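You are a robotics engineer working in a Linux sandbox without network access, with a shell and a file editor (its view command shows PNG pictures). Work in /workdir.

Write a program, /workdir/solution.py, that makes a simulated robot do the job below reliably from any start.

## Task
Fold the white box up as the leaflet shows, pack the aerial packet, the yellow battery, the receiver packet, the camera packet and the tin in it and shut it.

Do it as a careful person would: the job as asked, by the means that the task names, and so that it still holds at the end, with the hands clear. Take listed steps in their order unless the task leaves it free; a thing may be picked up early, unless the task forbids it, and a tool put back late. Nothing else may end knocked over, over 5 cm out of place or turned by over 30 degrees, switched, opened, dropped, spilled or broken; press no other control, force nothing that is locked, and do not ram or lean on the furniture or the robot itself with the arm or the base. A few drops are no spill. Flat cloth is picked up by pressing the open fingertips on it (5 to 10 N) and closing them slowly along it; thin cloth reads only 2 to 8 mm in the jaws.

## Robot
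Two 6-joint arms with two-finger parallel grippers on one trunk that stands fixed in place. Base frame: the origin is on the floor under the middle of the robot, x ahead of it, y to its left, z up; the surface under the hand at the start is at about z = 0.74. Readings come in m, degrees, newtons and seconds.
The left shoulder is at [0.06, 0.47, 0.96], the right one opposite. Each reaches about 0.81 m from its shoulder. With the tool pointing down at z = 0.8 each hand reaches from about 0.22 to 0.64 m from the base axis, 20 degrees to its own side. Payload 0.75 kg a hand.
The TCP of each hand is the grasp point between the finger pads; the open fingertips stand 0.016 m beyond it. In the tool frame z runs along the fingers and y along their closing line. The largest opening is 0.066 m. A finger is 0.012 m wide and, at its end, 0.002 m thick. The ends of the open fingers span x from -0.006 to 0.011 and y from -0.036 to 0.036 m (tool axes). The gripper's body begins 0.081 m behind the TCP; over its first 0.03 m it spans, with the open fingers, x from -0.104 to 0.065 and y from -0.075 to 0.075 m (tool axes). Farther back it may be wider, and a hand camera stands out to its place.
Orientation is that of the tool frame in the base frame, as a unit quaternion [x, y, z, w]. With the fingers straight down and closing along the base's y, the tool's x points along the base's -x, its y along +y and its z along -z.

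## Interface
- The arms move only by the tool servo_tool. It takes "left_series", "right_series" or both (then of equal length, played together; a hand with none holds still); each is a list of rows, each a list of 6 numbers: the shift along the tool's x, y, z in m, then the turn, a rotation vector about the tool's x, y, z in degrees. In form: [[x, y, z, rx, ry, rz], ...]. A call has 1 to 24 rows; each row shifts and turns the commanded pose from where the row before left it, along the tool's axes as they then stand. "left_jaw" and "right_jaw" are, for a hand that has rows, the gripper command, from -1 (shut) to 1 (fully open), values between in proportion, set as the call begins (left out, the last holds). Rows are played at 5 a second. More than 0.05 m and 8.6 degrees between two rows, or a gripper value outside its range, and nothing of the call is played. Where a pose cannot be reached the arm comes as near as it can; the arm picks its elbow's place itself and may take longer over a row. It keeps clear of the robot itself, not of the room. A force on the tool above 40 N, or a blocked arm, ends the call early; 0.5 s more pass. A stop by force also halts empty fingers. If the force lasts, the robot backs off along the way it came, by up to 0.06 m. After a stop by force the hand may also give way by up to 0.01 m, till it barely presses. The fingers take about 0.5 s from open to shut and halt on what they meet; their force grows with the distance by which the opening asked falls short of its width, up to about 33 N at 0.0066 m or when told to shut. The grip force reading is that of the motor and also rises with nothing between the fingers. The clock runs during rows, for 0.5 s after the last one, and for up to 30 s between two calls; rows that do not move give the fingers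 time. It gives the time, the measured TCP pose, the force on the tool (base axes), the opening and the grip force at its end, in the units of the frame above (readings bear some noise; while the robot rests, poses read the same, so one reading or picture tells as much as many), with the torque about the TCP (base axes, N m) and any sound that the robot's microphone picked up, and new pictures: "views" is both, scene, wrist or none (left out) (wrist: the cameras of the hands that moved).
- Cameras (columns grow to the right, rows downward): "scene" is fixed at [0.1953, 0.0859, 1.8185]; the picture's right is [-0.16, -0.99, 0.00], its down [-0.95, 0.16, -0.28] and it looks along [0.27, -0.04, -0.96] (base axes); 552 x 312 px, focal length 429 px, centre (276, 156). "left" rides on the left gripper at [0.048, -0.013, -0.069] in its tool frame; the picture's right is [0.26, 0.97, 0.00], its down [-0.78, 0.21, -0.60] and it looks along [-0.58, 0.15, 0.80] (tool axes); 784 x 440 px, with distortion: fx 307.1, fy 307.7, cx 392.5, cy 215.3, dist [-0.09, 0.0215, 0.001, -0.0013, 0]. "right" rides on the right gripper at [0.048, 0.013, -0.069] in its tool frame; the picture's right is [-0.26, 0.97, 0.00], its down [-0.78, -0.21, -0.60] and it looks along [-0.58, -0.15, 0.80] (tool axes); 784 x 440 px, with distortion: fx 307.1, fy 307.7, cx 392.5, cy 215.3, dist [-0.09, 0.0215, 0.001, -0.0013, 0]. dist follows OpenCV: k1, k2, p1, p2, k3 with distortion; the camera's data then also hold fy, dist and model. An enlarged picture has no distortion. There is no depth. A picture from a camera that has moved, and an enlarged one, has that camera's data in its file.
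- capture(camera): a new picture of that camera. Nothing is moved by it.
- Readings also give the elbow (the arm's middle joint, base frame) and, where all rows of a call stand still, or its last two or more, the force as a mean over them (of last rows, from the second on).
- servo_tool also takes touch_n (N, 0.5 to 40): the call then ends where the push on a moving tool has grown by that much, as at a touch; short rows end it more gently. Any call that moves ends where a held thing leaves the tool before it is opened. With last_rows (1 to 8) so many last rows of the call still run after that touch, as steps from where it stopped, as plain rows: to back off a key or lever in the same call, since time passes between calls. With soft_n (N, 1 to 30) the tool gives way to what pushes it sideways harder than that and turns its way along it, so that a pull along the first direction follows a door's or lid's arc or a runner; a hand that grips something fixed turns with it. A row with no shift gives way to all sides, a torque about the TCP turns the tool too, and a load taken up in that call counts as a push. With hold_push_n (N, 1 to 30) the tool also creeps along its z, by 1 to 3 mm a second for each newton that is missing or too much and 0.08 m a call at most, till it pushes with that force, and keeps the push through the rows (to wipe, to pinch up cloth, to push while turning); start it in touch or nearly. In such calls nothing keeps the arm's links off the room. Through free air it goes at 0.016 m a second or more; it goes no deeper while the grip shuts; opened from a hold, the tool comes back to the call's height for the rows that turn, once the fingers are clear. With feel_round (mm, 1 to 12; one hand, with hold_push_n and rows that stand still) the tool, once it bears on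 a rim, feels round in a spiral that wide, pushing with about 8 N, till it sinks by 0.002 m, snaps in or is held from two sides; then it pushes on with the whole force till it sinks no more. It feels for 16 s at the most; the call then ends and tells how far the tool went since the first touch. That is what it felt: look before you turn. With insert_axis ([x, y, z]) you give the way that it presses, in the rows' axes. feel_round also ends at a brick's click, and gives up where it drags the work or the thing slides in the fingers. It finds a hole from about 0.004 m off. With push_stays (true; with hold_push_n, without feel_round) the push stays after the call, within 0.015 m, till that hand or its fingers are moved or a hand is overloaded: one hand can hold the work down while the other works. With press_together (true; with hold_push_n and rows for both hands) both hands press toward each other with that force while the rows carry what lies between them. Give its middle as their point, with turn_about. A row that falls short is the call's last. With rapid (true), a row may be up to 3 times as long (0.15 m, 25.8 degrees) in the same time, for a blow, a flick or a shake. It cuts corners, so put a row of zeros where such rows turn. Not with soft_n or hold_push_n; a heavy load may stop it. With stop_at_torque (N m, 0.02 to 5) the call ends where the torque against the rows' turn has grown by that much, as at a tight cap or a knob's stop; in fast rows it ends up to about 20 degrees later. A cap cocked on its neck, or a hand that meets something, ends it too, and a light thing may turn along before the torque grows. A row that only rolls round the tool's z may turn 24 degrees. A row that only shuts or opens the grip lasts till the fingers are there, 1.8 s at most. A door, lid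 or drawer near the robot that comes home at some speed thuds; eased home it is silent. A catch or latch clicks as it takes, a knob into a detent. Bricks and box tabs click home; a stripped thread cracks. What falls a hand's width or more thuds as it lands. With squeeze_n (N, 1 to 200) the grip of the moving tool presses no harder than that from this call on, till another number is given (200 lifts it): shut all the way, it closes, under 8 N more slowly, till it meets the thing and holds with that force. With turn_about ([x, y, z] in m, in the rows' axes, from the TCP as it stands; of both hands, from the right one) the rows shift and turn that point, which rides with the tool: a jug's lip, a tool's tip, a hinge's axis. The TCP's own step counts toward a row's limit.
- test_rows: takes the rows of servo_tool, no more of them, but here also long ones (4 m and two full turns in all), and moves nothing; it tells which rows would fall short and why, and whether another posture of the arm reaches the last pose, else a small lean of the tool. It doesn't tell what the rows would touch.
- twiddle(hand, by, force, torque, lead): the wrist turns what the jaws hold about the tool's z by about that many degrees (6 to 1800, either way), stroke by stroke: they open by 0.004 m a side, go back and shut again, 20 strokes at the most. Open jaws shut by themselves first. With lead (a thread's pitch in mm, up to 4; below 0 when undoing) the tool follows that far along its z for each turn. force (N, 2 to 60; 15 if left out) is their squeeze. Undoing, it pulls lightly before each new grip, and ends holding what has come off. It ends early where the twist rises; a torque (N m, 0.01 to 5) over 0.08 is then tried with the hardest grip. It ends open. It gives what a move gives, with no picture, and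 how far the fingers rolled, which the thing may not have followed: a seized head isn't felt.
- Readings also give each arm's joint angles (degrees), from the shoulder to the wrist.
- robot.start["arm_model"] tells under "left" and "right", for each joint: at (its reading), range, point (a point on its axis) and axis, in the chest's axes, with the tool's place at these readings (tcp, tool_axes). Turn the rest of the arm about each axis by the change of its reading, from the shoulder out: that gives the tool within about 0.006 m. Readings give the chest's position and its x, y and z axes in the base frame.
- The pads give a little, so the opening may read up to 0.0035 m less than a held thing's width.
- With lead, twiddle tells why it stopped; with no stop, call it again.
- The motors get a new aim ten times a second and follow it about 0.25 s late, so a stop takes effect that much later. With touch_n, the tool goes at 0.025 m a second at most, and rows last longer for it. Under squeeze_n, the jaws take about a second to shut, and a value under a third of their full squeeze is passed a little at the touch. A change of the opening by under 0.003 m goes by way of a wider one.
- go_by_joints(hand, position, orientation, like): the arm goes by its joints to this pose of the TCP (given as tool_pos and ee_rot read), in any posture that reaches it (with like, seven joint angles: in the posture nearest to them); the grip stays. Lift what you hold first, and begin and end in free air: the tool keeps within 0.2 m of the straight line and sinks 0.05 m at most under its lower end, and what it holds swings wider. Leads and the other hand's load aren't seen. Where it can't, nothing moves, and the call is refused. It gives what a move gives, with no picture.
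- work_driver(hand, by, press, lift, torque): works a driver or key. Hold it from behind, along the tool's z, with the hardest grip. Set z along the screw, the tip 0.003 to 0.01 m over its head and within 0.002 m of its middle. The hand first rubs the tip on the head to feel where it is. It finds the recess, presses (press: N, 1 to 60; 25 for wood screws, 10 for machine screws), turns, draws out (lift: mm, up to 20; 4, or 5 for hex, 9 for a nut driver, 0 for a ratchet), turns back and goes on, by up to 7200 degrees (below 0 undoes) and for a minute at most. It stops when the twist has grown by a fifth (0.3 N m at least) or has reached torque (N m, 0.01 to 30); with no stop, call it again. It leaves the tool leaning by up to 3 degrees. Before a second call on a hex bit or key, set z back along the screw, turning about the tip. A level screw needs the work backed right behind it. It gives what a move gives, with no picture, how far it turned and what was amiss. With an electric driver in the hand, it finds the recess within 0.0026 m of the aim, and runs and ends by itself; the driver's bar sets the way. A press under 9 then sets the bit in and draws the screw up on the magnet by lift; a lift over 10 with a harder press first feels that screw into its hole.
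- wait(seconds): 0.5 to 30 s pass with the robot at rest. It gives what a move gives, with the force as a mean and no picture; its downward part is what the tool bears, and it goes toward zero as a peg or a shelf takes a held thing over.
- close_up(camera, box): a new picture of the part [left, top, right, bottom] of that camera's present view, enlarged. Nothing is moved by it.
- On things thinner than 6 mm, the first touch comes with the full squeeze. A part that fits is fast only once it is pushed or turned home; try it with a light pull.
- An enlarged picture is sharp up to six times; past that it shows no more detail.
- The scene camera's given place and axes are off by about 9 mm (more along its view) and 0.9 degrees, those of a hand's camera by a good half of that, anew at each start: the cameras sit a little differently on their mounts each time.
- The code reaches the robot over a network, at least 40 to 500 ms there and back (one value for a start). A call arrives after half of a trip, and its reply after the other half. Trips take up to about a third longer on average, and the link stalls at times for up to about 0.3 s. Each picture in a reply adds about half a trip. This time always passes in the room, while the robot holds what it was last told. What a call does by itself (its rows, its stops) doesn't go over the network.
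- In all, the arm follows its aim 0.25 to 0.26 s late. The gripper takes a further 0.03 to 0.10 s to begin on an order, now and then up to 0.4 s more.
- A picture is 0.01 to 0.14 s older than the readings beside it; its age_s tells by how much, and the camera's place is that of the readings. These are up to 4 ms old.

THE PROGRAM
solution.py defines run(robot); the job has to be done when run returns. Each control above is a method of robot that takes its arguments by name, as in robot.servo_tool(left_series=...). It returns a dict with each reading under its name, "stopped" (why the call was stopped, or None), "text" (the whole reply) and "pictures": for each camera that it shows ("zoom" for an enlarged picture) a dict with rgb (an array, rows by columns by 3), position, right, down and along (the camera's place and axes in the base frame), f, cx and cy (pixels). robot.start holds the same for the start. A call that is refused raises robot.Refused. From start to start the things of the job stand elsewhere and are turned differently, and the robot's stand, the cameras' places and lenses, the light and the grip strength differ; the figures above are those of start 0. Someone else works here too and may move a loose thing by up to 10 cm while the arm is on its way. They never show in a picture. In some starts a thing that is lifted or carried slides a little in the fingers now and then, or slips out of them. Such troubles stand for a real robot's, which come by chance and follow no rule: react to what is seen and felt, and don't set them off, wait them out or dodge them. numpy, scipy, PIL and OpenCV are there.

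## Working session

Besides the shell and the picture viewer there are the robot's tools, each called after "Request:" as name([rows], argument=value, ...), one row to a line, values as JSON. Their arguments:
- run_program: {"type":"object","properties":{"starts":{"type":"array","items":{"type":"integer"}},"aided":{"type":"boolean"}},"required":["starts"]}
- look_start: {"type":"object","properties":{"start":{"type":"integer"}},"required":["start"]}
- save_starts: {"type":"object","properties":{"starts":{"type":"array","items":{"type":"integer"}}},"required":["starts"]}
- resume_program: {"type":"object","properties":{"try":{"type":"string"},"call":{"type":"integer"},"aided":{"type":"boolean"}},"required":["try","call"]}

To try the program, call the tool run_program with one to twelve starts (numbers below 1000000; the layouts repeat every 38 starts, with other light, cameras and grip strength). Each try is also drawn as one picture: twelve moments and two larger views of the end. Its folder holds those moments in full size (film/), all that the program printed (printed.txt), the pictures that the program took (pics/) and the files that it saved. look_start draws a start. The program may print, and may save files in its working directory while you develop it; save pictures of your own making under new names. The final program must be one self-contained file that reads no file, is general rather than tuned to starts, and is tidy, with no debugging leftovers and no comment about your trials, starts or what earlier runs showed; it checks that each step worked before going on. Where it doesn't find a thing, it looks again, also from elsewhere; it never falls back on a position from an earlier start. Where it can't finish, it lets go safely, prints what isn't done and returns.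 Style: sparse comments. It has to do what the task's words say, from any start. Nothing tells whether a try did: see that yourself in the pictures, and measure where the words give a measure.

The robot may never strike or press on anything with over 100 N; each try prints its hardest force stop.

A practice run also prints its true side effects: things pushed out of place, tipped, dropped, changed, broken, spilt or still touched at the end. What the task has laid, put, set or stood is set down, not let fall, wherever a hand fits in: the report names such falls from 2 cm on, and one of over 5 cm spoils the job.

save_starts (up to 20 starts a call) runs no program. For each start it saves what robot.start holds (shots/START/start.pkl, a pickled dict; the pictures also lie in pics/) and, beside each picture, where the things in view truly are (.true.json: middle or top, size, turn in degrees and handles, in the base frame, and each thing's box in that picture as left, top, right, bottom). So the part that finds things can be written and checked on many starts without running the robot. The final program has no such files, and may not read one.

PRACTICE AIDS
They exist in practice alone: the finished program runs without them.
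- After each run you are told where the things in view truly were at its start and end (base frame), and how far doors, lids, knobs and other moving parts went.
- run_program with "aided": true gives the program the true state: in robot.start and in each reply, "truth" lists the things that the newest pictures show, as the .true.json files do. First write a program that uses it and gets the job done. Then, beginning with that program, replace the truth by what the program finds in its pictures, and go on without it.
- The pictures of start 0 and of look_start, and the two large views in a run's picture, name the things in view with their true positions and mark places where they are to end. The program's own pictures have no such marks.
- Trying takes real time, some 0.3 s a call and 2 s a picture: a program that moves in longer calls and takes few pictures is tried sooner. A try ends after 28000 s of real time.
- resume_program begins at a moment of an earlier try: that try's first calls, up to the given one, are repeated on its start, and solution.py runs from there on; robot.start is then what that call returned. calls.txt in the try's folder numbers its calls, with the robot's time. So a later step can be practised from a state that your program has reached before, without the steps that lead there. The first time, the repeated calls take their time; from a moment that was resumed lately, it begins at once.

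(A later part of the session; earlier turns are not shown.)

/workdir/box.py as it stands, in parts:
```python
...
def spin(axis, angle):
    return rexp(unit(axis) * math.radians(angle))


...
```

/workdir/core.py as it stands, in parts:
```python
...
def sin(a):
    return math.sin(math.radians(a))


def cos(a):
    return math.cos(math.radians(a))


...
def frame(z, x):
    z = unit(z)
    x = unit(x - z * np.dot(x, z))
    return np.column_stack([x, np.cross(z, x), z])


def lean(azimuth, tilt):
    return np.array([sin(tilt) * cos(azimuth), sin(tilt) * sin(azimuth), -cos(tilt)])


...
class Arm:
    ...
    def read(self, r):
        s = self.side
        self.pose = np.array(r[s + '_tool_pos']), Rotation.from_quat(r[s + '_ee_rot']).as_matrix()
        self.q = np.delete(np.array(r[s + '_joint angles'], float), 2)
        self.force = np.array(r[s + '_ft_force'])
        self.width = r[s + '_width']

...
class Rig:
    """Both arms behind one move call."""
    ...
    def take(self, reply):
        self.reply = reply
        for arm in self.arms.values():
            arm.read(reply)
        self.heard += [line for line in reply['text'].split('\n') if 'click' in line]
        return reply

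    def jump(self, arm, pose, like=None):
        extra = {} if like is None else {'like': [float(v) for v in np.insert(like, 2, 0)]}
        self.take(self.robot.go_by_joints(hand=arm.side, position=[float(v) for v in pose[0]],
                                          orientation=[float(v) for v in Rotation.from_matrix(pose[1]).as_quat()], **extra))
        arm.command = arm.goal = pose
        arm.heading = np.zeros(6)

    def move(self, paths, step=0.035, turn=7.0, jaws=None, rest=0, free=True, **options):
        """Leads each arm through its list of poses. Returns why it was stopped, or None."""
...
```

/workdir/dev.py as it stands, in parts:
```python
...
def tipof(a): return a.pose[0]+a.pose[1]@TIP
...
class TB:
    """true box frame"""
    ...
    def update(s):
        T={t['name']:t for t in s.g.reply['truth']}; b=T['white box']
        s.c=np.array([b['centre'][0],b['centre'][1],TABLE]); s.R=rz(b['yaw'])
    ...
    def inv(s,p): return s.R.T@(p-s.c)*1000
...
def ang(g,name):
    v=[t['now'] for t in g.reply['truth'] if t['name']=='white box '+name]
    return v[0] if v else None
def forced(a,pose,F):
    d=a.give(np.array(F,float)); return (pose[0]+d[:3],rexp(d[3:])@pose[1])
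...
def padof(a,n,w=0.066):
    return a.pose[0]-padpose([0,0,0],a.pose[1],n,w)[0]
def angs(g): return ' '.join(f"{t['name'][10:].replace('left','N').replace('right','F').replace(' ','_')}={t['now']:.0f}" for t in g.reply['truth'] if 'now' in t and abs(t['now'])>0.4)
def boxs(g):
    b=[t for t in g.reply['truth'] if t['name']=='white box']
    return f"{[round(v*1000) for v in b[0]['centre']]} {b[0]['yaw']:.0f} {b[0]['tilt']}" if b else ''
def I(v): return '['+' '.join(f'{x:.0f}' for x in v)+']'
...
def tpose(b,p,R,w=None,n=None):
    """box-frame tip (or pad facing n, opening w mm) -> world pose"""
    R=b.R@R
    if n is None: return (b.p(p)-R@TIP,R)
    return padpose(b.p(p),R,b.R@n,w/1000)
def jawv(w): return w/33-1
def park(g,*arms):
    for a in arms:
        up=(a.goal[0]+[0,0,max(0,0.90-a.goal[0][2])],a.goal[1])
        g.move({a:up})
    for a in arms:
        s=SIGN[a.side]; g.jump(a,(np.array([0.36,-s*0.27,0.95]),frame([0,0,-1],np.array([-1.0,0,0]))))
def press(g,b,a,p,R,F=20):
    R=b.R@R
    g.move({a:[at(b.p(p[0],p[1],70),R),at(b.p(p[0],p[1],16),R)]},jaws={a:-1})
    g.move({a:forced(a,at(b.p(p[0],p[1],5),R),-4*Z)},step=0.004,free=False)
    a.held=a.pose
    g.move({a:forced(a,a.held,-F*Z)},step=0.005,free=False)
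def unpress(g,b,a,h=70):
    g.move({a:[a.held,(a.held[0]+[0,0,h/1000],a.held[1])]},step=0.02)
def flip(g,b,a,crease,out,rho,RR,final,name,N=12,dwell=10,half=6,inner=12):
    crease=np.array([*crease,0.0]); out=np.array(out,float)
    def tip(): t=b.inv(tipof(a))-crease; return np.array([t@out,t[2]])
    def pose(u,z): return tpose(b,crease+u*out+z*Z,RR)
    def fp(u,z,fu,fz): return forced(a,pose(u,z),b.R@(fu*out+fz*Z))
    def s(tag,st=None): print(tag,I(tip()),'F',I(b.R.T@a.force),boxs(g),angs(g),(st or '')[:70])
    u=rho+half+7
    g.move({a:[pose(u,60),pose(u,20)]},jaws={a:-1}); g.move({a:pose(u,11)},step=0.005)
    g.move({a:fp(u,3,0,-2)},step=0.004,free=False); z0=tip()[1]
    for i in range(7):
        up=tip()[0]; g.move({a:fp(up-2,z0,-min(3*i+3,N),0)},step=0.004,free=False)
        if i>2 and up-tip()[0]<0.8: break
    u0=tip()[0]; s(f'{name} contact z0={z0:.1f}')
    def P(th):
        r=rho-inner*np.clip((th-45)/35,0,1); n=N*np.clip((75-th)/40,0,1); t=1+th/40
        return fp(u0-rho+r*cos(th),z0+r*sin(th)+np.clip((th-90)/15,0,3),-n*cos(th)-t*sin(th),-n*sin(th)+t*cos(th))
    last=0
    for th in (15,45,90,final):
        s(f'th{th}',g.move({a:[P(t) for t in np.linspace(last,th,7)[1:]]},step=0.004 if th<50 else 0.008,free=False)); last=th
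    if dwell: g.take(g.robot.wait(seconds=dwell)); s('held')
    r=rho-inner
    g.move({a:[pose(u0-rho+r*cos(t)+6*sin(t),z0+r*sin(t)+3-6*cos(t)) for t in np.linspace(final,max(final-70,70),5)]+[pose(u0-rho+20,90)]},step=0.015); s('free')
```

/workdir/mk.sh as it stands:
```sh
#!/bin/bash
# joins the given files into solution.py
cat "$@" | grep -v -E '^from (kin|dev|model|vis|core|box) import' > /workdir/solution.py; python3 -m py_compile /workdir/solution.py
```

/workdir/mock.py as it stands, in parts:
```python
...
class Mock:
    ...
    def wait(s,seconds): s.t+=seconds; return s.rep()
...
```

Request:
run_program(starts=[9], aided=true)

```text
start 9: the program ran to its end; ended at 141 s after 60 calls; force stops 0; side effects: none; picture: runs/023_start9/film.png
truly, at the start (base frame, m): white box middle [0.406, -0.065, 0.741], turned -5.0 degrees; aerial packet middle [0.555, 0.364, 0.751], turned 133.0 degrees; white box inside top [0.407, -0.064, 0.743], turned -5.0 degrees; yellow battery middle [0.314, -0.41, 0.75], turned 108.0 degrees; receiver packet middle [0.301, 0.372, 0.75], turned -95.0 degrees; camera packet middle [0.367, 0.508, 0.751], turned -70.0 degrees; tin middle [0.48, -0.374, 0.751], turned -159.0 degrees; white box lid flap middle [0.432, 0.236, 0.741], turned to 0.0 degrees (shut 90.0, open 0.0); white box lid middle [0.424, 0.14, 0.741], turned to 0.0 degrees (shut 90.0, open 0.0); white box left lid wing middle [0.309, 0.153, 0.741], turned to 0.0 degrees (shut 90.0, open 0.0); white box right lid wing middle [0.539, 0.134, 0.741], turned to 0.0 degrees (shut 90.0, open 0.0); white box left front ear middle [0.272, -0.162, 0.741], turned to -0.0 degrees (shut 90.0, open 0.0); white box back wall middle [0.415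, 0.04, 0.741], turned to -0.0 degrees (shut 90.0, open 0.0); white box front wall middle [0.397, -0.171, 0.741], turned to -0.0 degrees (shut 90.0, open 0.0); white box wall top middle [0.395, -0.198, 0.741], turned to -0.0 degrees (shut 90.0, open 0.0); white box left side middle [0.281, -0.055, 0.741], turned to 0.0 degrees (shut 90.0, open 0.0)
truly, at the end (base frame, m): white box middle [0.407, -0.062, 0.741], turned -4.0 degrees; aerial packet middle [0.555, 0.364, 0.751], turned 133.0 degrees; white box inside top [0.407, -0.061, 0.743], turned -4.0 degrees; yellow battery middle [0.314, -0.41, 0.75], turned 108.0 degrees; receiver packet middle [0.301, 0.372, 0.75], turned -95.0 degrees; camera packet middle [0.367, 0.508, 0.751], turned -70.0 degrees; tin middle [0.48, -0.374, 0.751], turned -159.0 degrees; white box inner wall middle [0.395, -0.222, 0.742], turned to -0.0 degrees (shut 90.0, open 0.0); white box lid flap middle [0.429, 0.239, 0.742], turned to 0.0 degrees (shut 90.0, open 0.0); white box wall top middle [0.397, -0.195, 0.742], turned to -0.0 degrees (shut 90.0, open 0.0); white box front wall middle [0.399, -0.168, 0.742], turned to 0.5 degrees (shut 90.0, open 0.0); white box left lid wing middle [0.307, 0.155, 0.742], turned to 0.0 degrees (shut 90.0, open 0.0); white box left front ear middle [0.274, -0.16, 0.742], turned to 0.2 degrees (shut 90.0, open 0.0); white box lid middle [0.422, 0.143, 0.742], turned to -0.0 degrees (shut 90.0, open 0.0); white box right front ear middle [0.524, -0.179, 0.742], turned to -0.0 degrees (shut 90.0, open 0.0); white box right lid wing middle [0.538, 0.138, 0.741], turned to -0.0 degrees (shut 90.0, open 0.0)
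truly, parts that move: white box lid flap turns from 90 (shut) to 0 (open) degrees: 0 at the start, 0 to 0 on the way, 0 at the end; white box lid turns from 90 (shut) to 0 (open) degrees: 0 at the start, -0.3 to 0 on the way, -0 at the end; white box left lid wing turns from 90 (shut) to 0 (open) degrees: 0 at the start, 0 to 0 on the way, 0 at the end; white box right lid wing turns from 90 (shut) to 0 (open) degrees: 0 at the start, 0 to 0 on the way, -0 at the end; white box left front ear turns from 90 (shut) to 0 (open) degrees: -0 at the start, -0 to 0.2 on the way, 0.2 at the end; white box back wall turns from 90 (shut) to 0 (open) degrees: -0 at the start, -0 to 0.3 on the way, 0 at the end; white box front wall turns from 90 (shut) to 0 (open) degrees: -0 at the start, -0 to 0.7 on the way, 0.5 at the end; white box wall top turns from 90 (shut) to 0 (open) degrees: -0 at the start, -0 to -0 on the way, -0 at the end
side contact z0=2.8 [36 4] F [-21 -6 8] [413, -58, 741] -4 0  
th15 [32 10] F [-12 5 -5] [417, -57, 741] -2 0 N_side=5 front_wall=0 
th45 [6 31] F [-1 -1 -3] [417, -57, 741] -2 0 N_side=1 front_wall=0 
th90 [-20 40] F [-4 -2 2] [417, -57, 741] -2 0 N_side=1 front_wall=0 
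th142 [-46 25] F [-3 -3 2] [417, -57, 741] -2 0 N_side=1 front_wall=0 
held [-48 25] F [-1 -2 1] [417, -57, 741] -2 0 N_side=1 front_wall=0 
free [9 89] F [2 2 -2] [416, -57, 741] -2 0 N_side=1 front_wall=0 
side contact z0=7.0 [48 9] F [22 0 6] [410, -59, 741] -3 0 N_side=1 front_wall=1 
th15 [45 19] F [21 0 -3] [409, -60, 741] -4 0 F_side=11 N_side=1 front_wall=1 
th45 [11 23] F [6 3 -3] [407, -60, 741] -4 0 N_side=1 front_wall=1 
th90 [-8 40] F [5 3 -2] [407, -60, 741] -4 0 N_side=1 front_wall=1 
th142 [-38 23] F [2 1 1] [407, -60, 741] -4 0 front_wall=1 N_side=1 
held [-40 20] F [0 0 1] [407, -60, 741] -4 0 front_wall=1 N_side=1 
free [20 88] F [-1 -2 -3] [407, -60, 741] -4 0 N_side=1 front_wall=1 
start [127 -114 18] F [1 1 2] w 66 [407, -60, 741] -4 0 N_side=1 front_wall=1 
swept [60 -50 20] F [-5 -3 1] w 66 [407, -60, 741] -4 0 front_wall=1 N_side=1 
pinch [74 -49 19] F [-5 -4 1] w 45 [407, -60, 741] -4 0 front_wall=1 N_side=1 
pinch [85 -50 19] F [-6 -4 1] w 28 [407, -60, 741] -4 0 front_wall=1 N_side=1 
pinch [93 -49 19] F [-6 -4 2] w 14 [407, -60, 741] -4 0 front_wall=1 N_side=1 
free [83 -64 89] F [5 4 -1] w 36 [407, -60, 741] -4 0 N_side=1 front_wall=1 
start [-128 -111 20] F [2 1 2] w 66 [407, -60, 741] -4 0 N_side=1 front_wall=1 
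swept [-62 -54 18] F [-2 -3 2] w 66 [407, -60, 741] -4 0 N_side=1 front_wall=1 
pinch [-74 -51 18] F [1 0 -2] w 45 [407, -60, 741] -4 0 N_side=1 front_wall=1 
pinch [-86 -53 17] F [3 3 -2] w 28 [407, -60, 741] -4 0 N_side=1 front_wall=1 
pinch [-94 -52 17] F [2 4 -3] w 14 [407, -60, 741] -4 0 N_side=1 front_wall=1 
free [-82 -68 85] F [2 4 -3] w 36 [407, -61, 741] -4 0 N_side=1 front_wall=1
```

```bash
cd /workdir && for r in 022 020 015; do echo == $r; cat runs/${r}_*/printed.txt | cut -c1-220 | head -40; done; cat e12.py
```

```text
== 022
c75 z0 1.8 x0 -160.6 z 3.2 F[-12 -2 -1] | 11,3.2:0.0 [2 2 -4] 11,8.2:0.0 [1 2 -4] | 0.0 [463, -34, 741] -1 0
c90 z0 0.8 x0 -158.1 z 0.8 F[-16 -7 8] | 1,1.1:0.6 [-2 5 -4] 1,3.0:3.0 [-7 0 -4] 1,5.6:6.0 [-7 0 -5] 10,14.1:0.3 [2 0 -3] | 0.3 [464, -33, 741] -1 0
c105 z0 0.2 x0 -154.6 z 0.8 F[-15 -8 10] | -0,1.6:1.1 [-4 4 -4] 0,2.6:2.0 [-9 0 -4] 0,6.1:6.1 [-7 0 -6] 1,9.2:10.2 [-6 1 -6] | 0.0 [464, -32, 741] -1 0
c90hi z0 0.9 x0 -157.9 z 0.8 F[-19 -10 11] | 2,0.4:0.1 [-13 1 -3] 2,2.6:3.0 [-13 1 -4] 3,6.1:7.2 [-12 -1 -5] 4,10.2:12.2 [-11 2 -6] | 0.0 [467, -30, 741] 0 0
shut90 z0 0.1 x0 -159.5 z 0.0 F[-17 -9 12] | 0,0.3:0.1 [-3 4 -4] 1,3.0:3.2 [-7 0 -5] 1,5.1:6.2 [-8 -1 -6] 12,14.7:0.5 [2 2 -4] | 0.5 [467, -30, 741] 0 0
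pad z0 -0.0 x0 -152.3 z -0.1 F[-13 -3 6] | -0,0.1:0.5 [-3 3 -5] 10,8.8:0.4 [-1 0 -3] | 0.4 [467, -30, 741] 0 0
== 020
touch [-124 -146 2] F [-5 -16 19] w 30 L [4 -7 20] [405, -63, 741] -5 0  
in [-125 -143 3] F [-2 -8 -2] w 31 L [2 -3 23] [405, -63, 741] -5 0  
in [-125 -142 3] F [-3 -17 1] w 32 L [-1 4 29] [405, -62, 741] -5 0  
in [-126 -141 3] F [-5 -21 -0] w 32 L [-2 6 31] [405, -62, 741] -5 0  
in [-126 -140 3] F [-5 -22 1] w 32 L [-2 7 32] [405, -62, 741] -6 0  
th10 [-126 -139 8] F [-1 -13 -3] w 32 L [-1 5 28] [405, -62, 741] -6 0 N_front_ear=5 
th20 [-126 -137 18] F [-4 -16 -0] w 31 L [-1 4 29] [406, -61, 741] -6 0 N_front_ear=14 
th38 [-126 -129 36] F [-3 -10 2] w 30 L [1 2 26] [406, -61, 741] -6 0 N_front_ear=33 
low [-124 -148 6] F [-1 -1 3] w 30 L [1 1 25] [406, -61, 741] -6 0 N_front_ear=11 N_side=1 
under [-122 -113 11] F [-1 -2 -3] w 30 L [1 0 24] [406, -61, 741] -6 0 N_front_ear=28 N_side=1 
grip [-122 -112 13] F [5 3 -3] w 2 L [0 2 27] [406, -61, 742] -6 0 N_front_ear=46 N_back_ear=1 
side15 [-116 -110 21] F [-1 6 -6] w 2 L [3 -3 25] [406, -62, 743] -5 1 N_front_ear=45 N_side=11 N_back_ear=1 back_wall=1 
side30 [-112 -109 25] F [-2 3 -3] w 2 L [3 -4 18] [405, -61, 742] -5 0 N_front_ear=46 N_side=22 N_back_ear=1 
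side46 [-106 -107 29] F [-3 2 2] w 2 L [3 -4 22] [405, -61, 741] -5 0 N_front_ear=47 N_side=38 N_back_ear=1 
open [-113 -109 24] F [2 2 -3] w 20 L [1 -2 24] [405, -61, 741] -5 0 N_front_ear=37 N_side=17 N_back_ear=1 
out [-94 -153 58] F [4 1 -4] w 20 L [1 -0 23] [405, -61, 741] -5 0 N_side=16 N_front_ear=24 N_back_ear=1 
beside [-152 -20 25] F [-7 -17 21] w 66 L [2 2 21] [405, -61, 741] -5 0 N_side=16 N_back_ear=1 N_front_ear=24 
push25 [-147 -17 25] F [1 2 -0] w 66 L [0 -2 5] [406, -60, 741] -5 0 N_side=16 N_back_ear=1 N_front_ear=24 stopped in row 3 (right hand): the force on the tool passed its limit at 42 N (the readings are from after the st
push40 [-136 -20 28] F [-9 -2 8] w 66 L [3 -0 0] [408, -59, 741] -5 0 N_side=16 N_back_ear=1 N_front_ear=24 
push55 [-121 -23 33] F [-1 -1 -1] w 66 L [-2 3 4] [408, -59, 741] -5 0 N_side=16 N_back_ear=1 N_front_ear=24 
push70 [-110 -24 35] F [-3 -3 1] w 66 L [-0 2 2] [408, -59, 741] -5 0 N_side=16 N_back_ear=1 N_front_ear=24 
push85 [-98 -24 35] F [-3 -3 2] w 66 L [0 1 1] [408, -59, 741] -5 0 N_side=16 N_back_ear=1 N_front_ear=24 
straddle [-136 -25 20] F [3 3 -2] w 66 L [-0 0 1] [408, -59, 741] -5 0 N_side=16 N_front_ear=24 N_back_ear=1 
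grip [-137 -26 19] F [-2 -1 11] w 0 L [1 -2 -3] [408, -59, 741] -5 0 N_side=15 N_front_ear=24 N_back_ear=1 
over100 [-143 -22 35] F [-21 -12 20] w 0 L [10 5 -2] [422, -50, 741] -5 0 N_side=15 N_front_ear=24 N_back_ear=1 
over113 [-142 -22 36] F [0 0 4] w 0 L [-2 4 6] [423, -50, 741] -5 0 N_side=15 N_front_ear=24 N_back_ear=1 stopped in row 1 (right hand): the arm was blocked (hand on the other arm); the commanded pose is now the measured
open [-131 -25 30] F [-3 -2 9] w 50 L [1 -3 -2] [423, -50, 741] -5 0 N_side=15 N_front_ear=24 N_back_ear=1 
parked [-37 -183 180] F [2 1 -2] w 50 L [4 -1 -0] [423, -51, 741] -4 0 N_front_ear=24 N_back_ear=1 
touch [124 -145 8] F [-13 -9 15] w 29 L [1 -1 22] [421, -49, 741] -4 0 F_back_ear=1 
in [123 -141 9] F [-2 -4 -2] w 30 L [-1 4 25] [421, -49, 741] -4 0 F_back_ear=1 
in [124 -140 9] F [-5 -14 2] w 31 L [-2 4 25] [421, -49, 741] -4 0 F_back_ear=1 
in [125 -140 9] F [-6 -14 2] w 31 L [-2 6 28] [422, -49, 741] -4 0 F_back_ear=1 
in [125 -139 9] F [-5 -15 2] w 31 L [-2 5 28] [422, -49, 741] -4 0 F_back_ear=1 
th10 [125 -137 21] F [6 -9 -1] w 31 L [-2 5 27] [422, -49, 741] -4 0 F_front_ear=12 F_back_ear=1 
th20 [125 -134 33] F [-2 -11 1] w 31 L [-1 4 27] [422, -49, 741] -4 0 F_front_ear=24 F_back_ear=1 
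th38 [125 -124 48] F [1 -4 0] w 30 L [-2 4 28] [422, -49, 741] -4 0 F_front_ear=42 F_back_ear=1 
low [124 -148 14] F [-5 -2 3] w 30 L [0 3 26] [422, -49, 741] -4 0 F_front_ear=16 F_side=1 F_back_ear=1 
under [124 -112 20] F [-2 -1 -2] w 30 L [-0 3 27] [422, -49, 741] -4 0 F_front_ear=32 F_side=1 F_back_ear=1 
grip [125 -111 20] F [0 -0 -0] w 2 L [-1 3 26] [422, -49, 741] -4 0 F_front_ear=47 F_side=2 F_back_ear=1 
side15 [118 -113 23] F [7 2 -5] w 2 L [-0 2 27] [422, -49, 741] -4 0 F_front_ear=46 F_side=16 F_back_ear=1 
== 015
above [-122.2 -153.8   19.3] F [-1 -1 2] L [-86 32 19] [-3 3 2] [462, -34, 741] -1 0  
above [-119.7 -149.1    8.2] F [-2 -1 3] L [-84 27 10] [-1 1 2] [462, -34, 741] -1 0  
touch [-119.4 -149.3    2.3] F [-7 -11 16] L [-83 28 9] [-4 7 9] [462, -34, 741] -1 0  
hold [-119.3 -149.2    2.3] F [-8 -12 17] L [-84 29 8] [6 -6 20] [462, -33, 741] -1 0  
in-146 [-119.4 -145.6    2.7] F [-1 -1 -2] L [-84 28 8] [5 -7 24] [462, -33, 741] -1 0  
in-142 [-119.8 -143.4    2.8] F [-6 -10 10] L [-84 28 8] [7 -6 23] [462, -33, 741] -1 0  
in-138 [-118.3 -140.2    2.6] F [-3 -9 10] L [-84 28 8] [5 -7 23] [462, -33, 741] -1 0  
in-134 [-117.4 -137.3    2.5] F [-3 -13 13] L [-84 28 8] [6 -5 23] [462, -33, 741] -1 0  
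in-130 [-117.  -134.5    2.3] F [-3 -12 11] L [-84 28 8] [5 -4 23] [462, -33, 741] -1 0  
in-126 [-116.5 -134.3    2.1] F [-7 -23 19] L [-85 28 8] [4 -3 26] [462, -32, 741] -1 0  
up2 [-116.3 -133.3    2.5] F [-7 -22 6] L [-85 29 8] [3 1 28] [462, -32, 741] -1 0  
up4 [-116.3 -133.1    2.5] F [-4 -20 1] L [-85 29 8] [3 1 30] [462, -32, 741] -1 0  
up8 [-116.4 -133.     2.7] F [2 -14 -4] L [-85 29 8] [2 2 30] [462, -31, 741] -1 0  
up14 [-116.8 -131.9    9.6] F [1 -14 -4] L [-85 30 8] [2 2 29] [462, -31, 741] -1 0 N_front_ear=7 
def side(g,b,sg):
    L,R=g.arms['left'],g.arms['right']; name='near' if sg<0 else 'far'
    cur={'n':Z,'w':66}
    def tip(): return b.inv(padof(R,b.R@cur['n'],cur['w']/1000))
    def s(tag,st=None): print(tag,I(tip()),'F',I(b.R.T@R.force),'w',round(R.width*1000),'L',I(b.R.T@L.force),boxs(g),angs(g),st or '')
    b.update()
    el=45; RR=frame(lean(90,90-el),sg*X); EX=sg*124; RL=frame(lean(-70,35),np.array([0,1.0,0]))
    g.jump(R,tpose(b,[EX,-170,110],RR,66,Z)); g.jump(L,tpose(b,[sg*70,60,130],RL))
    press(g,b,L,[sg*70,30],RL); b.update()
    cur['w']=W=30
    def go(tag,y,z,F,**k): s(tag,g.move({R:forced(R,tpose(b,[EX,y,z],RR,W,Z),b.R@np.array(F,float))},step=0.004,free=False,**k))
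    g.move({R:tpose(b,[EX,-148,20],RR,W,Z)},jaws={R:jawv(W)}); g.move({R:tpose(b,[EX,-146,9],RR,W,Z)},step=0.005)
    go('touch',-146,0,[0,0,-2]); z0=tip()[2]
    for i in range(4): go('in',tip()[1]+2,z0,[0,min(4*i+4,10),0])
    y0=tip()[1]
    for th in (10,20,38):
        N=10*min(1,(70-th)/50); t=0.5
        go(f'th{th}',y0+60-60*cos(th),z0+60*sin(th),[0,N*cos(th)+t*sin(th),-N*sin(th)+t*cos(th)])
    off=np.array([0,y0+138.4,z0])
    g.move({R:[tpose(b,[EX,y0-6,z0+38],RR,W,Z),tpose(b,[EX,y0-8,z0+4],RR,W,Z)]},step=0.01); s('low')
    if ang(g,TN[name+' front ear'])<8: raise Trouble('ear')
    g.move({R:tpose(b,[EX,y0+15,z0+4],RR,W,Z)},step=0.01)
    G=np.array([EX,-78.3-30*cos(el),1.5+30*sin(el)])
    g.move({R:tpose(b,G+off,RR)},step=0.006); s('under')
    g.move({R:R.goal},jaws={R:-1},rest=4); s('grip'); H=np.array([sg*101.5,0,1.5])
    for th in (15,30,46):
        Q=spin(-sg*Y,th); s(f'side{th}',g.move({R:tpose(b,H+Q@(G-H)+off,Q@RR)},step=0.006,turn=3,free=False))
    Q=spin(-sg*Y,26); g.move({R:tpose(b,H+Q@(G-H)+off,Q@RR)},step=0.006,turn=4,free=False)
    g.move({R:R.goal},jaws={R:jawv(20)},rest=3); s('open')
    g.move({R:(R.goal[0]-0.06*R.goal[1][:,2],R.goal[1])}); s('out'); b.update()
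    n=-sg*X; cur['n']=n; cur['w']=66; PY=-25
    def rot(t):
        z=spin(-sg*Y,t)@lean(90,30); return frame(z,-Y)
    g.jump(R,tpose(b,[sg*150,PY-30,120],rot(0),66,n))
    g.move({R:[tpose(b,[sg*156,PY,50],rot(0),66,n),tpose(b,[sg*156,PY,z0+7],rot(0),66,n)]},jaws={R:1},step=0.015); s('beside')
    for th in (25,40,55,70,85):
        e=np.array([sg*(101.5+48*cos(th)),PY,z0+48*sin(th)-14-0.1*(th-25)])
        s(f'push{th}',g.move({R:forced(R,tpose(b,e,rot(0),66,n),b.R@n*4)},step=0.005,free=False))
    b.update()
    def wall(th): return tpose(b,H+spin(-sg*Y,th)@(sg*18*X)+[0,PY,z0],rot(th-90))
    g.move({R:wall(80)},step=0.008); s('straddle')
    g.move({R:R.goal},jaws={R:-1},rest=4); s('grip')
    for th in (100,113):
        s(f'over{th}',g.move({R:wall(th)},step=0.005,turn=4,free=False))
    g.move({R:wall(92)},step=0.005,turn=4,free=False)
    g.move({R:R.goal},jaws={R:0.5},rest=3); s('open')
    g.move({R:(R.goal[0]+[0,-0.03,0.08],R.goal[1])}); park(g,R); unpress(g,b,L); park(g,L); s("parked")
def run(robot):
    g=Rig(robot); b=TB(g)
    side(g,b,-1); side(g,b,1)
```

View /workdir/runs/023_start9/film.png

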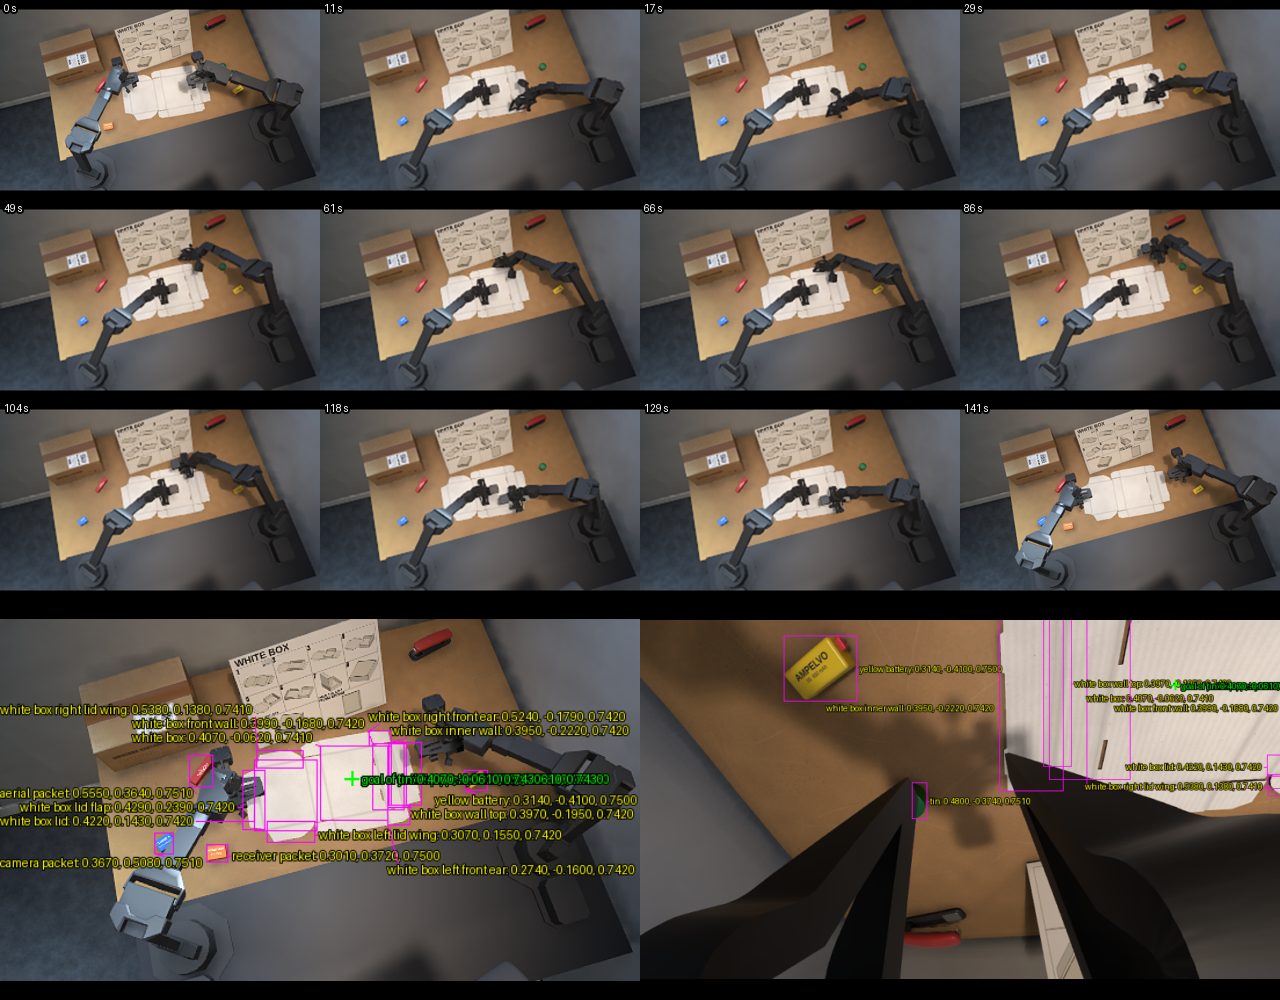

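```bash
cd /workdir
cat > e16.py <<'E'
def run(robot):
    g=Rig(robot); b=TB(g); L,R=g.arms['left'],g.arms['right']
    RL=frame(lean(-70,38),np.array([0,1.0,0]))
    g.jump(L,tpose(b,[0,50,130],RL)); press(g,b,L,[-20,-5],RL,26)
    PY=-30; n=X
    def padrot(sh,t): z=spin(Y,-sh)@lean(90,t); return frame(z,np.cross(spin(Y,-sh)@X,z)*np.sign(np.cross(X,z)@-Y))
    for tag,RR,N,W,pn,dx in (('c105',frame(lean(105,45),-X),8,0,None,6),('pad8',padrot(8,25),8,66,X,0),('pad20',padrot(20,25),8,66,X,0),
                          ('back0',padrot(0,25),8,0,None,3),('back15',padrot(15,25),8,0,None,3),('back-15',padrot(-15,25),8,0,None,4)):
        b.update()
        def tip(): return b.inv(padof(R,b.R@pn,W/1000)) if W else b.inv(tipof(R))
        def P(x,z,y=PY): return tpose(b,[x,y,z],RR,W,pn)
        def go(x,z,F,step=0.004): return g.move({R:forced(R,P(x,z),b.R@np.array(F,float))},step=step,free=False)
        x=-156-dx
        g.jump(R,P(x,70,PY-20))
        g.move({R:P(x,20)},jaws={R:jawv(W)}); g.move({R:P(x,9)},step=0.005)
        go(x,2,[0,0,-1]); z0=tip()[2]; o=f'{tag} z0 {z0:.1f} '
        for i in range(7):
            xp=tip()[0]; go(xp+1,z0,[min(2*i+2,N-2),0,0])
            if i>1 and tip()[0]-xp<0.6: break
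        b.update(); x0=tip()[0]; o+=f'x0 {x0:.1f} z {tip()[2]:.1f} F{I(b.R.T@R.force)} |'
        for dz in (6,12):
            go(x0,z0+dz,[N,0,1],0.01); t=tip(); a=ang(g,'left side'); o+=f' {t[0]-x0:.0f},{t[2]-z0:.1f}:{a:.1f}'
            g.take(robot.wait(seconds=3)); t=tip(); a=ang(g,'left side'); o+=f'>{t[2]-z0:.1f}:{a:.1f} {I(b.R.T@R.force)}'
            if a>8 or t[2]-z0>7: break
        g.move({R:[P(x0-10,z0+10),P(x0-10,z0+40)]},step=0.01)
        print(o,'|',ang(g,'left side'),boxs(g))
E
./mk.sh core.py box.py dev.py e16.py && python3 mock.py 0
```

```text
mock ok: calls 88 time 165 pictures 0  call 3 left ['table']
  call 45 right ['hands 3']
```

Request:
run_program(starts=[0], aided=true)

```text
start 0: the program ran to its end; ended at 146 s after 76 calls; force stops 0; side effects: spares box is still touched; picture: runs/024_start0/film.png
truly, at the start (base frame, m): white box middle [0.462, -0.034, 0.741], turned -1.0 degrees; aerial packet middle [0.364, 0.449, 0.751], turned 26.0 degrees; white box inside top [0.463, -0.032, 0.743], turned -1.0 degrees; yellow battery middle [0.47, -0.42, 0.75], turned 4.0 degrees; receiver packet middle [0.505, 0.443, 0.75], turned 167.0 degrees; camera packet middle [0.335, 0.306, 0.751], turned -78.0 degrees; tin middle [0.592, -0.32, 0.751], turned -103.0 degrees; white box lid flap middle [0.466, 0.268, 0.741], turned to 0.0 degrees (shut 90.0, open 0.0); white box lid middle [0.465, 0.172, 0.741], turned to 0.0 degrees (shut 90.0, open 0.0); white box left front ear middle [0.336, -0.14, 0.741], turned to -0.0 degrees (shut 90.0, open 0.0); white box left side middle [0.337, -0.032, 0.741], turned to 0.0 degrees (shut 90.0, open 0.0); white box left lid wing middle [0.35, 0.177, 0.741], turned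 to 0.0 degrees (shut 90.0, open 0.0); white box right lid wing middle [0.581, 0.174, 0.741], turned to 0.0 degrees (shut 90.0, open 0.0); white box front wall middle [0.461, -0.14, 0.741], turned to -0.0 degrees (shut 90.0, open 0.0); white box wall top middle [0.461, -0.167, 0.741], turned to -0.0 degrees (shut 90.0, open 0.0); white box inner wall middle [0.46, -0.194, 0.741], turned to -0.0 degrees (shut 90.0, open 0.0)
truly, at the end (base frame, m): white box middle [0.465, -0.031, 0.741], turned -1.0 degrees; aerial packet middle [0.364, 0.449, 0.751], turned 26.0 degrees; white box inside top [0.465, -0.029, 0.743], turned -1.0 degrees; yellow battery middle [0.47, -0.42, 0.75], turned 4.0 degrees; receiver packet middle [0.505, 0.443, 0.75], turned 167.0 degrees; camera packet middle [0.335, 0.306, 0.751], turned -78.0 degrees; tin middle [0.592, -0.32, 0.751], turned -103.0 degrees; white box left side middle [0.34, -0.029, 0.742], turned to 0.8 degrees (shut 90.0, open 0.0); white box left front ear middle [0.338, -0.136, 0.742], turned to 0.0 degrees (shut 90.0, open 0.0); white box back wall middle [0.467, 0.075, 0.741], turned to 0.1 degrees (shut 90.0, open 0.0); white box front wall middle [0.463, -0.137, 0.741], turned to 0.0 degrees (shut 90.0, open 0.0); white box wall top middle [0.463, -0.164, 0.742], turned to -0.0 degrees (shut 90.0, open 0.0); white box left back ear middle [0.342, 0.076, 0.742], turned to 0.1 degrees (shut 90.0, open 0.0); white box right side middle [0.591, -0.033, 0.742], turned to 0.1 degrees (shut 90.0, open 0.0); white box inner wall middle [0.463, -0.191, 0.742], turned to -0.0 degrees (shut 90.0, open 0.0); white box right back ear middle [0.593, 0.072, 0.742], turned to 0.1 degrees (shut 90.0, open 0.0)
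truly, parts that move: white box lid flap turns from 90 (shut) to 0 (open) degrees: 0 at the start, 0 to 0 on the way, 0 at the end; white box lid turns from 90 (shut) to 0 (open) degrees: 0 at the start, 0 to 0 on the way, 0 at the end; white box left front ear turns from 90 (shut) to 0 (open) degrees: -0 at the start, -0 to 0.1 on the way, 0 at the end; white box left side turns from 90 (shut) to 0 (open) degrees: 0 at the start, 0 to 9.4 on the way, 0.8 at the end; white box left lid wing turns from 90 (shut) to 0 (open) degrees: 0 at the start, 0 to 0 on the way, 0 at the end; white box right lid wing turns from 90 (shut) to 0 (open) degrees: 0 at the start, 0 to 0 on the way, 0 at the end; white box front wall turns from 90 (shut) to 0 (open) degrees: -0 at the start, -0 to -0 on the way, 0 at the end; white box wall top turns from 90 (shut) to 0 (open) degrees: -0 at the start, -0 to -0 on the way, -0 at the end
c105 z0 0.8 x0 -159.3 z 0.7 F[-12 -4 1] | 0,0.2:0.3>1.1:1.3 [-13 -3 -3] 1,4.0:4.6>4.9:5.9 [-11 -1 -4] | 0.5 [463, -34, 741] -1 0
pad8 z0 0.6 x0 -150.4 z -0.5 F[-14 -1 -2] | 0,0.4:1.9>1.6:3.2 [-11 -0 -4] 1,5.1:7.5>6.4:9.4 [-12 0 -4] | 0.1 [464, -33, 741] -1 0
pad20 z0 -0.2 x0 -149.1 z -0.5 F[-11 -7 6] | -0,1.2:1.9>2.4:3.5 [-12 -3 -3] 0,5.7:7.7>7.4:9.4 [-8 1 -5] | 0.1 [464, -33, 741] -1 0
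back0 z0 0.4 x0 -152.3 z 0.6 F[-16 -12 10] | -0,0.5:0.3>1.3:1.5 [-14 -5 -3] 1,4.9:5.7>6.2:7.1 [-14 -4 -4] | 0.4 [465, -32, 741] -1 0
back15 z0 0.4 x0 -152.2 z 0.4 F[-14 -7 5] | -0,2.2:2.8>2.9:3.9 [-13 -4 -3] 12,15.6:0.4>18.3:0.4 [-0 1 -2] | 0.4 [465, -32, 741] -1 0
back-15 z0 0.7 x0 -153.2 z 0.7 F[-15 -11 10] | 0,-0.0:0.2>0.6:1.0 [-12 -3 -3] 1,2.2:2.7>4.1:5.2 [-12 -2 -4] | 0.8 [465, -31, 741] -1 0
```

```bash
cd /workdir
python3 - <<'E'
s=open('dev.py').read()
i=s.index('def flip(')
s=s[:i]+'''def padrot(out,shovel,tilt,along):
    """tool whose closing line crosses an edge; it leans outward by shovel and points toward along by tilt"""
    out=np.array(out,float); along=np.array(along,float)
    Q=spin(np.cross(Z,out),shovel)
    return Q@frame(along*sin(tilt)-Z*cos(tilt),-along)
def flip(g,b,a,crease,out,rho,RR,final,N=8,dwell=10,inner=12,marks=(10,20,30,45,60,90,115)):
    crease=np.array([*crease,0.0]); out=np.array(out,float)
    def tip(): t=b.inv(padof(a,-b.R@out,a.width))-crease; return np.array([t@out,t[2]])
    def pose(u,z): return tpose(b,crease+u*out+z*Z,RR,66,-out)
    def fp(u,z,fu,fz): return forced(a,pose(u,z),b.R@(fu*out+fz*Z))
    def s(tag,st=None): print(tag,I(tip()),'F',I(b.R.T@a.force),boxs(g),angs(g),(st or '')[:70])
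    u=rho+7
    g.move({a:[pose(u,60),pose(u,20)]},jaws={a:1}); g.move({a:pose(u,11)},step=0.005)
    g.move({a:fp(u,3,0,-1)},step=0.004,free=False); z0=tip()[1]
    for i in range(8):
        up=tip()[0]; g.move({a:fp(up-1,z0,-min(2*i+2,N-2),0)},step=0.004,free=False)
        if i>1 and up-tip()[0]<0.6: break
    u0=tip()[0]; s(f'contact z0={z0:.1f}')
    def P(th):
        r=rho-inner*np.clip((th-45)/35,0,1); n=N*np.clip((75-th)/40,0,1); t=1+th/40
        return fp(u0-rho+r*cos(th),z0+r*sin(th)+np.clip((th-90)/15,0,3),-n*cos(th)-t*sin(th),-n*sin(th)+t*cos(th))
    last=0
    for th in [m for m in marks if m<final]+[final]:
        s(f'th{th}',g.move({a:[P(t) for t in np.linspace(last,th,4)[1:]]},step=0.004 if th<50 else 0.008,free=False)); last=th
    if dwell: g.take(g.robot.wait(seconds=dwell)); s('held')
    r=rho-inner
    g.move({a:[pose(u0-rho+r*cos(t)+6*sin(t),z0+r*sin(t)+3-6*cos(t)) for t in np.linspace(final,max(final-70,70),5)]+[pose(u0-rho+20,90)]},step=0.015); s('free')
'''
open('dev.py','w').write(s)
E
cat > e17.py <<'E'
def sides(g,b):
    L,R=g.arms['left'],g.arms['right']
    RL=frame(lean(-70,38),Y)
    g.jump(L,tpose(b,[0,70,130],RL)); press(g,b,L,[0,15],RL,26)
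    for sg in (-1,1):
        b.update(); RR=padrot(sg*X,10,30,Y)
        g.jump(R,tpose(b,[sg*150,-50,110],RR,66,-sg*X))
        flip(g,b,R,(sg*101.5,-30),sg*X,48.2,RR,142)
def run(robot):
    g=Rig(robot); b=TB(g); L,R=g.arms['left'],g.arms['right']
    sides(g,b)
    park(g,R); unpress(g,b,L); park(g,L)
E
./mk.sh core.py box.py dev.py e17.py && python3 mock.py 9
```

```text
mock ok: calls 53 time 117 pictures 0  call 3 left ['table']
  call 7 right ['platform 5']
  call 8 right ['platform 5']
  call 50 left ['table']
```

Request:
run_program(starts=[9], aided=true)

```text
start 9: the program ran to its end; ended at 101 s after 49 calls; force stops 1, the hardest at 40 N; side effects: none; picture: runs/025_start9/film.png
truly, at the start (base frame, m): white box middle [0.406, -0.065, 0.741], turned -5.0 degrees; aerial packet middle [0.555, 0.364, 0.751], turned 133.0 degrees; white box inside top [0.407, -0.064, 0.743], turned -5.0 degrees; yellow battery middle [0.314, -0.41, 0.75], turned 108.0 degrees; receiver packet middle [0.301, 0.372, 0.75], turned -95.0 degrees; camera packet middle [0.367, 0.508, 0.751], turned -70.0 degrees; tin middle [0.48, -0.374, 0.751], turned -159.0 degrees; white box lid flap middle [0.432, 0.236, 0.741], turned to 0.0 degrees (shut 90.0, open 0.0); white box lid middle [0.424, 0.14, 0.741], turned to 0.0 degrees (shut 90.0, open 0.0); white box left lid wing middle [0.309, 0.153, 0.741], turned to 0.0 degrees (shut 90.0, open 0.0); white box right lid wing middle [0.539, 0.134, 0.741], turned to 0.0 degrees (shut 90.0, open 0.0); white box left front ear middle [0.272, -0.162, 0.741], turned to -0.0 degrees (shut 90.0, open 0.0); white box back wall middle [0.415, 0.04, 0.741], turned to -0.0 degrees (shut 90.0, open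 0.0); white box front wall middle [0.397, -0.171, 0.741], turned to -0.0 degrees (shut 90.0, open 0.0); white box wall top middle [0.395, -0.198, 0.741], turned to -0.0 degrees (shut 90.0, open 0.0); white box left side middle [0.281, -0.055, 0.741], turned to 0.0 degrees (shut 90.0, open 0.0)
truly, at the end (base frame, m): white box middle [0.336, -0.018, 0.741], turned -16.0 degrees; aerial packet middle [0.555, 0.364, 0.751], turned 133.0 degrees; white box inside top [0.336, -0.016, 0.743], turned -16.0 degrees; yellow battery middle [0.314, -0.41, 0.75], turned 108.0 degrees; receiver packet middle [0.301, 0.372, 0.75], turned -95.0 degrees; camera packet middle [0.367, 0.508, 0.751], turned -70.0 degrees; tin middle [0.48, -0.374, 0.751], turned -159.0 degrees; white box lid flap middle [0.418, 0.273, 0.742], turned to 0.0 degrees (shut 90.0, open 0.0); white box lid middle [0.392, 0.181, 0.742], turned to -0.0 degrees (shut 90.0, open 0.0); white box left lid wing middle [0.282, 0.215, 0.742], turned to 0.0 degrees (shut 90.0, open 0.0); white box inner wall middle [0.292, -0.172, 0.742], turned to -0.0 degrees (shut 90.0, open 0.0); white box right front ear middle [0.427, -0.155, 0.742], turned to 0.4 degrees (shut 90.0, open 0.0); white box wall top middle [0.299, -0.146, 0.742], turned to -0.0 degrees (shut 90.0, open 0.0); white box front wall middle [0.307, -0.119, 0.742], turned to 0.2 degrees (shut 90.0, open 0.0); white box back wall middle [0.365, 0.084, 0.742], turned to 0.0 degrees (shut 90.0, open 0.0); white box right lid wing middle [0.504, 0.152, 0.742], turned to 0.0 degrees (shut 90.0, open 0.0)
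truly, parts that move: white box lid flap turns from 90 (shut) to 0 (open) degrees: 0 at the start, 0 to 0 on the way, 0 at the end; white box lid turns from 90 (shut) to 0 (open) degrees: 0 at the start, -0.1 to 0 on the way, -0 at the end; white box left lid wing turns from 90 (shut) to 0 (open) degrees: 0 at the start, 0 to 0 on the way, 0 at the end; white box right lid wing turns from 90 (shut) to 0 (open) degrees: 0 at the start, 0 to 0 on the way, 0 at the end; white box left front ear turns from 90 (shut) to 0 (open) degrees: -0 at the start, -0 to 0.5 on the way, 0.4 at the end; white box back wall turns from 90 (shut) to 0 (open) degrees: -0 at the start, -0 to 0.1 on the way, 0 at the end; white box front wall turns from 90 (shut) to 0 (open) degrees: -0 at the start, -0 to 0.2 on the way, 0.2 at the end; white box wall top turns from 90 (shut) to 0 (open) degrees: -0 at the start, -0 to -0 on the way, -0 at the end
contact z0=4.0 [41 4] F [-11 -7 7] [406, -65, 741] -5 0  
th10 [41 6] F [-10 -0 -3] [407, -64, 741] -5 0 N_side=2 
th20 [39 15] F [-11 5 -4] [407, -64, 741] -4 0 N_side=12 
th30 [38 20] F [-12 3 -3] [407, -64, 741] -4 0 N_side=18 
th45 [17 35] F [-2 1 -2] [407, -64, 741] -4 0 N_side=2 
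th60 [10 40] F [-3 -3 2] [407, -64, 741] -4 0 N_side=2 
th90 [-13 42] F [-2 -3 2] [407, -64, 741] -4 0 N_side=2 
th115 [-28 38] F [-2 -4 2] [407, -64, 741] -4 0 N_side=2 
th142 [-37 27] F [-2 -3 1] [407, -64, 741] -4 0 N_side=2 
held [-39 26] F [-1 -1 2] [407, -64, 741] -4 0 N_side=2 
free [15 88] F [-0 -0 -2] [407, -64, 741] -4 0 N_side=2 
contact z0=8.7 [-34 9] F [7 4 1] [349, -24, 741] -14 0 N_side=2 
th10 [-56 9] F [4 2 -3] [336, -18, 742] -16 0 N_side=2 
th20 [-57 16] F [4 4 -3] [336, -18, 742] -16 0 N_side=2 
th30 [-62 22] F [5 4 -2] [336, -18, 742] -16 0 N_side=2 
th45 [-64 33] F [5 5 -2] [336, -18, 742] -16 0 N_side=2 
th60 [-71 39] F [5 3 -2] [336, -18, 742] -16 0 N_side=2 
th90 [-91 39] F [4 3 -3] [336, -18, 742] -16 0  
th115 [-107 37] F [4 3 -3] [336, -18, 742] -16 0 N_side=2 
th142 [-114 32] F [2 -2 8] [336, -18, 742] -16 0 N_side=2 
held [-117 27] F [1 -2 3] [336, -17, 741] -16 0 N_side=2 
free [-64 88] F [-1 -1 -2] [336, -18, 741] -16 0
```

```bash
cd /workdir
python3 - <<'E'
s=open('dev.py').read()
i=s.index('def flip(')
s=s[:i]+'''def flip(g,b,a,crease,out,rho,RR,final,N=8,dwell=10,inner=12,marks=(15,30,45,60,90,115)):
    crease=np.array([*crease,0.0]); out=np.array(out,float)
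    def tip(): t=b.inv(padof(a,-b.R@out,a.width))-crease; return np.array([t@out,t[2]])
    def pose(u,z): return tpose(b,crease+u*out+z*Z,RR,66,-out)
    def fp(u,z,fu,fz): return forced(a,pose(u,z),b.R@(fu*out+fz*Z))
    def s(tag,st=None): print(tag,I(tip()),'F',I(b.R.T@a.force),boxs(g),angs(g),(st or '')[:70])
    u=rho+9
    g.move({a:[pose(u,60),pose(u,25)]},jaws={a:1}); g.move({a:pose(u,14)},step=0.005)
    for z in range(12,-8,-2):
        g.move({a:pose(u,z)},free=False)
        if a.force[2]>7: break
    z0=tip()[1]
    def meet(N):
        for i in range(12):
            up=tip()[0]; g.move({a:fp(up-1,z0,-min(i+2,N),0)},step=0.004,free=False)
            if i>N-4 and up-tip()[0]<0.6: break
        return tip()[0]
    u0=meet(N-2); s(f'contact z0={z0:.1f}')
    def P(th,N,t0,low=0):
        r=rho-inner*np.clip((th-45)/35,0,1); n=N*np.clip((75-th)/40,0,1); t=t0+th/40
        return fp(u0-rho+r*cos(th),z0+r*sin(th)+np.clip((th-90)/15,0,3)-low,-n*cos(th)-t*sin(th),-n*sin(th)+t*cos(th))
    s('lift',g.move({a:[P(t,N,1) for t in (8,16,24,30)]},step=0.004,free=False))
    g.take(g.robot.wait(seconds=3)); s('lifted')
    g.move({a:[pose(u0+4,z0+12),pose(u0+4,z0+3)]},step=0.005,free=False)
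    for z in np.arange(z0+2,z0-5,-1.5):
        g.move({a:pose(u0+4,z)},free=False)
        if a.force[2]>6: break
    meet(N-2); s('again')
    last=0
    for th in [m for m in marks if m<final]+[final]:
        s(f'th{th}',g.move({a:[P(t,N,1) for t in np.linspace(last,th,4)[1:]]},step=0.004 if th<50 else 0.008,free=False)); last=th
    if dwell: g.take(g.robot.wait(seconds=dwell)); s('held')
    r=rho-inner
    g.move({a:[pose(u0-rho+r*cos(t)+6*sin(t),z0+r*sin(t)+3-6*cos(t)) for t in np.linspace(final,max(final-70,70),5)]+[pose(u0-rho+20,90)]},step=0.015); s('free')
'''
open('dev.py','w').write(s)
E
./mk.sh core.py box.py dev.py e17.py && python3 mock.py 9 2>&1 | tail -5
```

```text
  call 102 right ['platform -14']
  call 103 right ['platform -21']
  call 104 right ['platform -21']
  call 116 left ['table']
mock ok: calls 119 time 236 pictures 0
```

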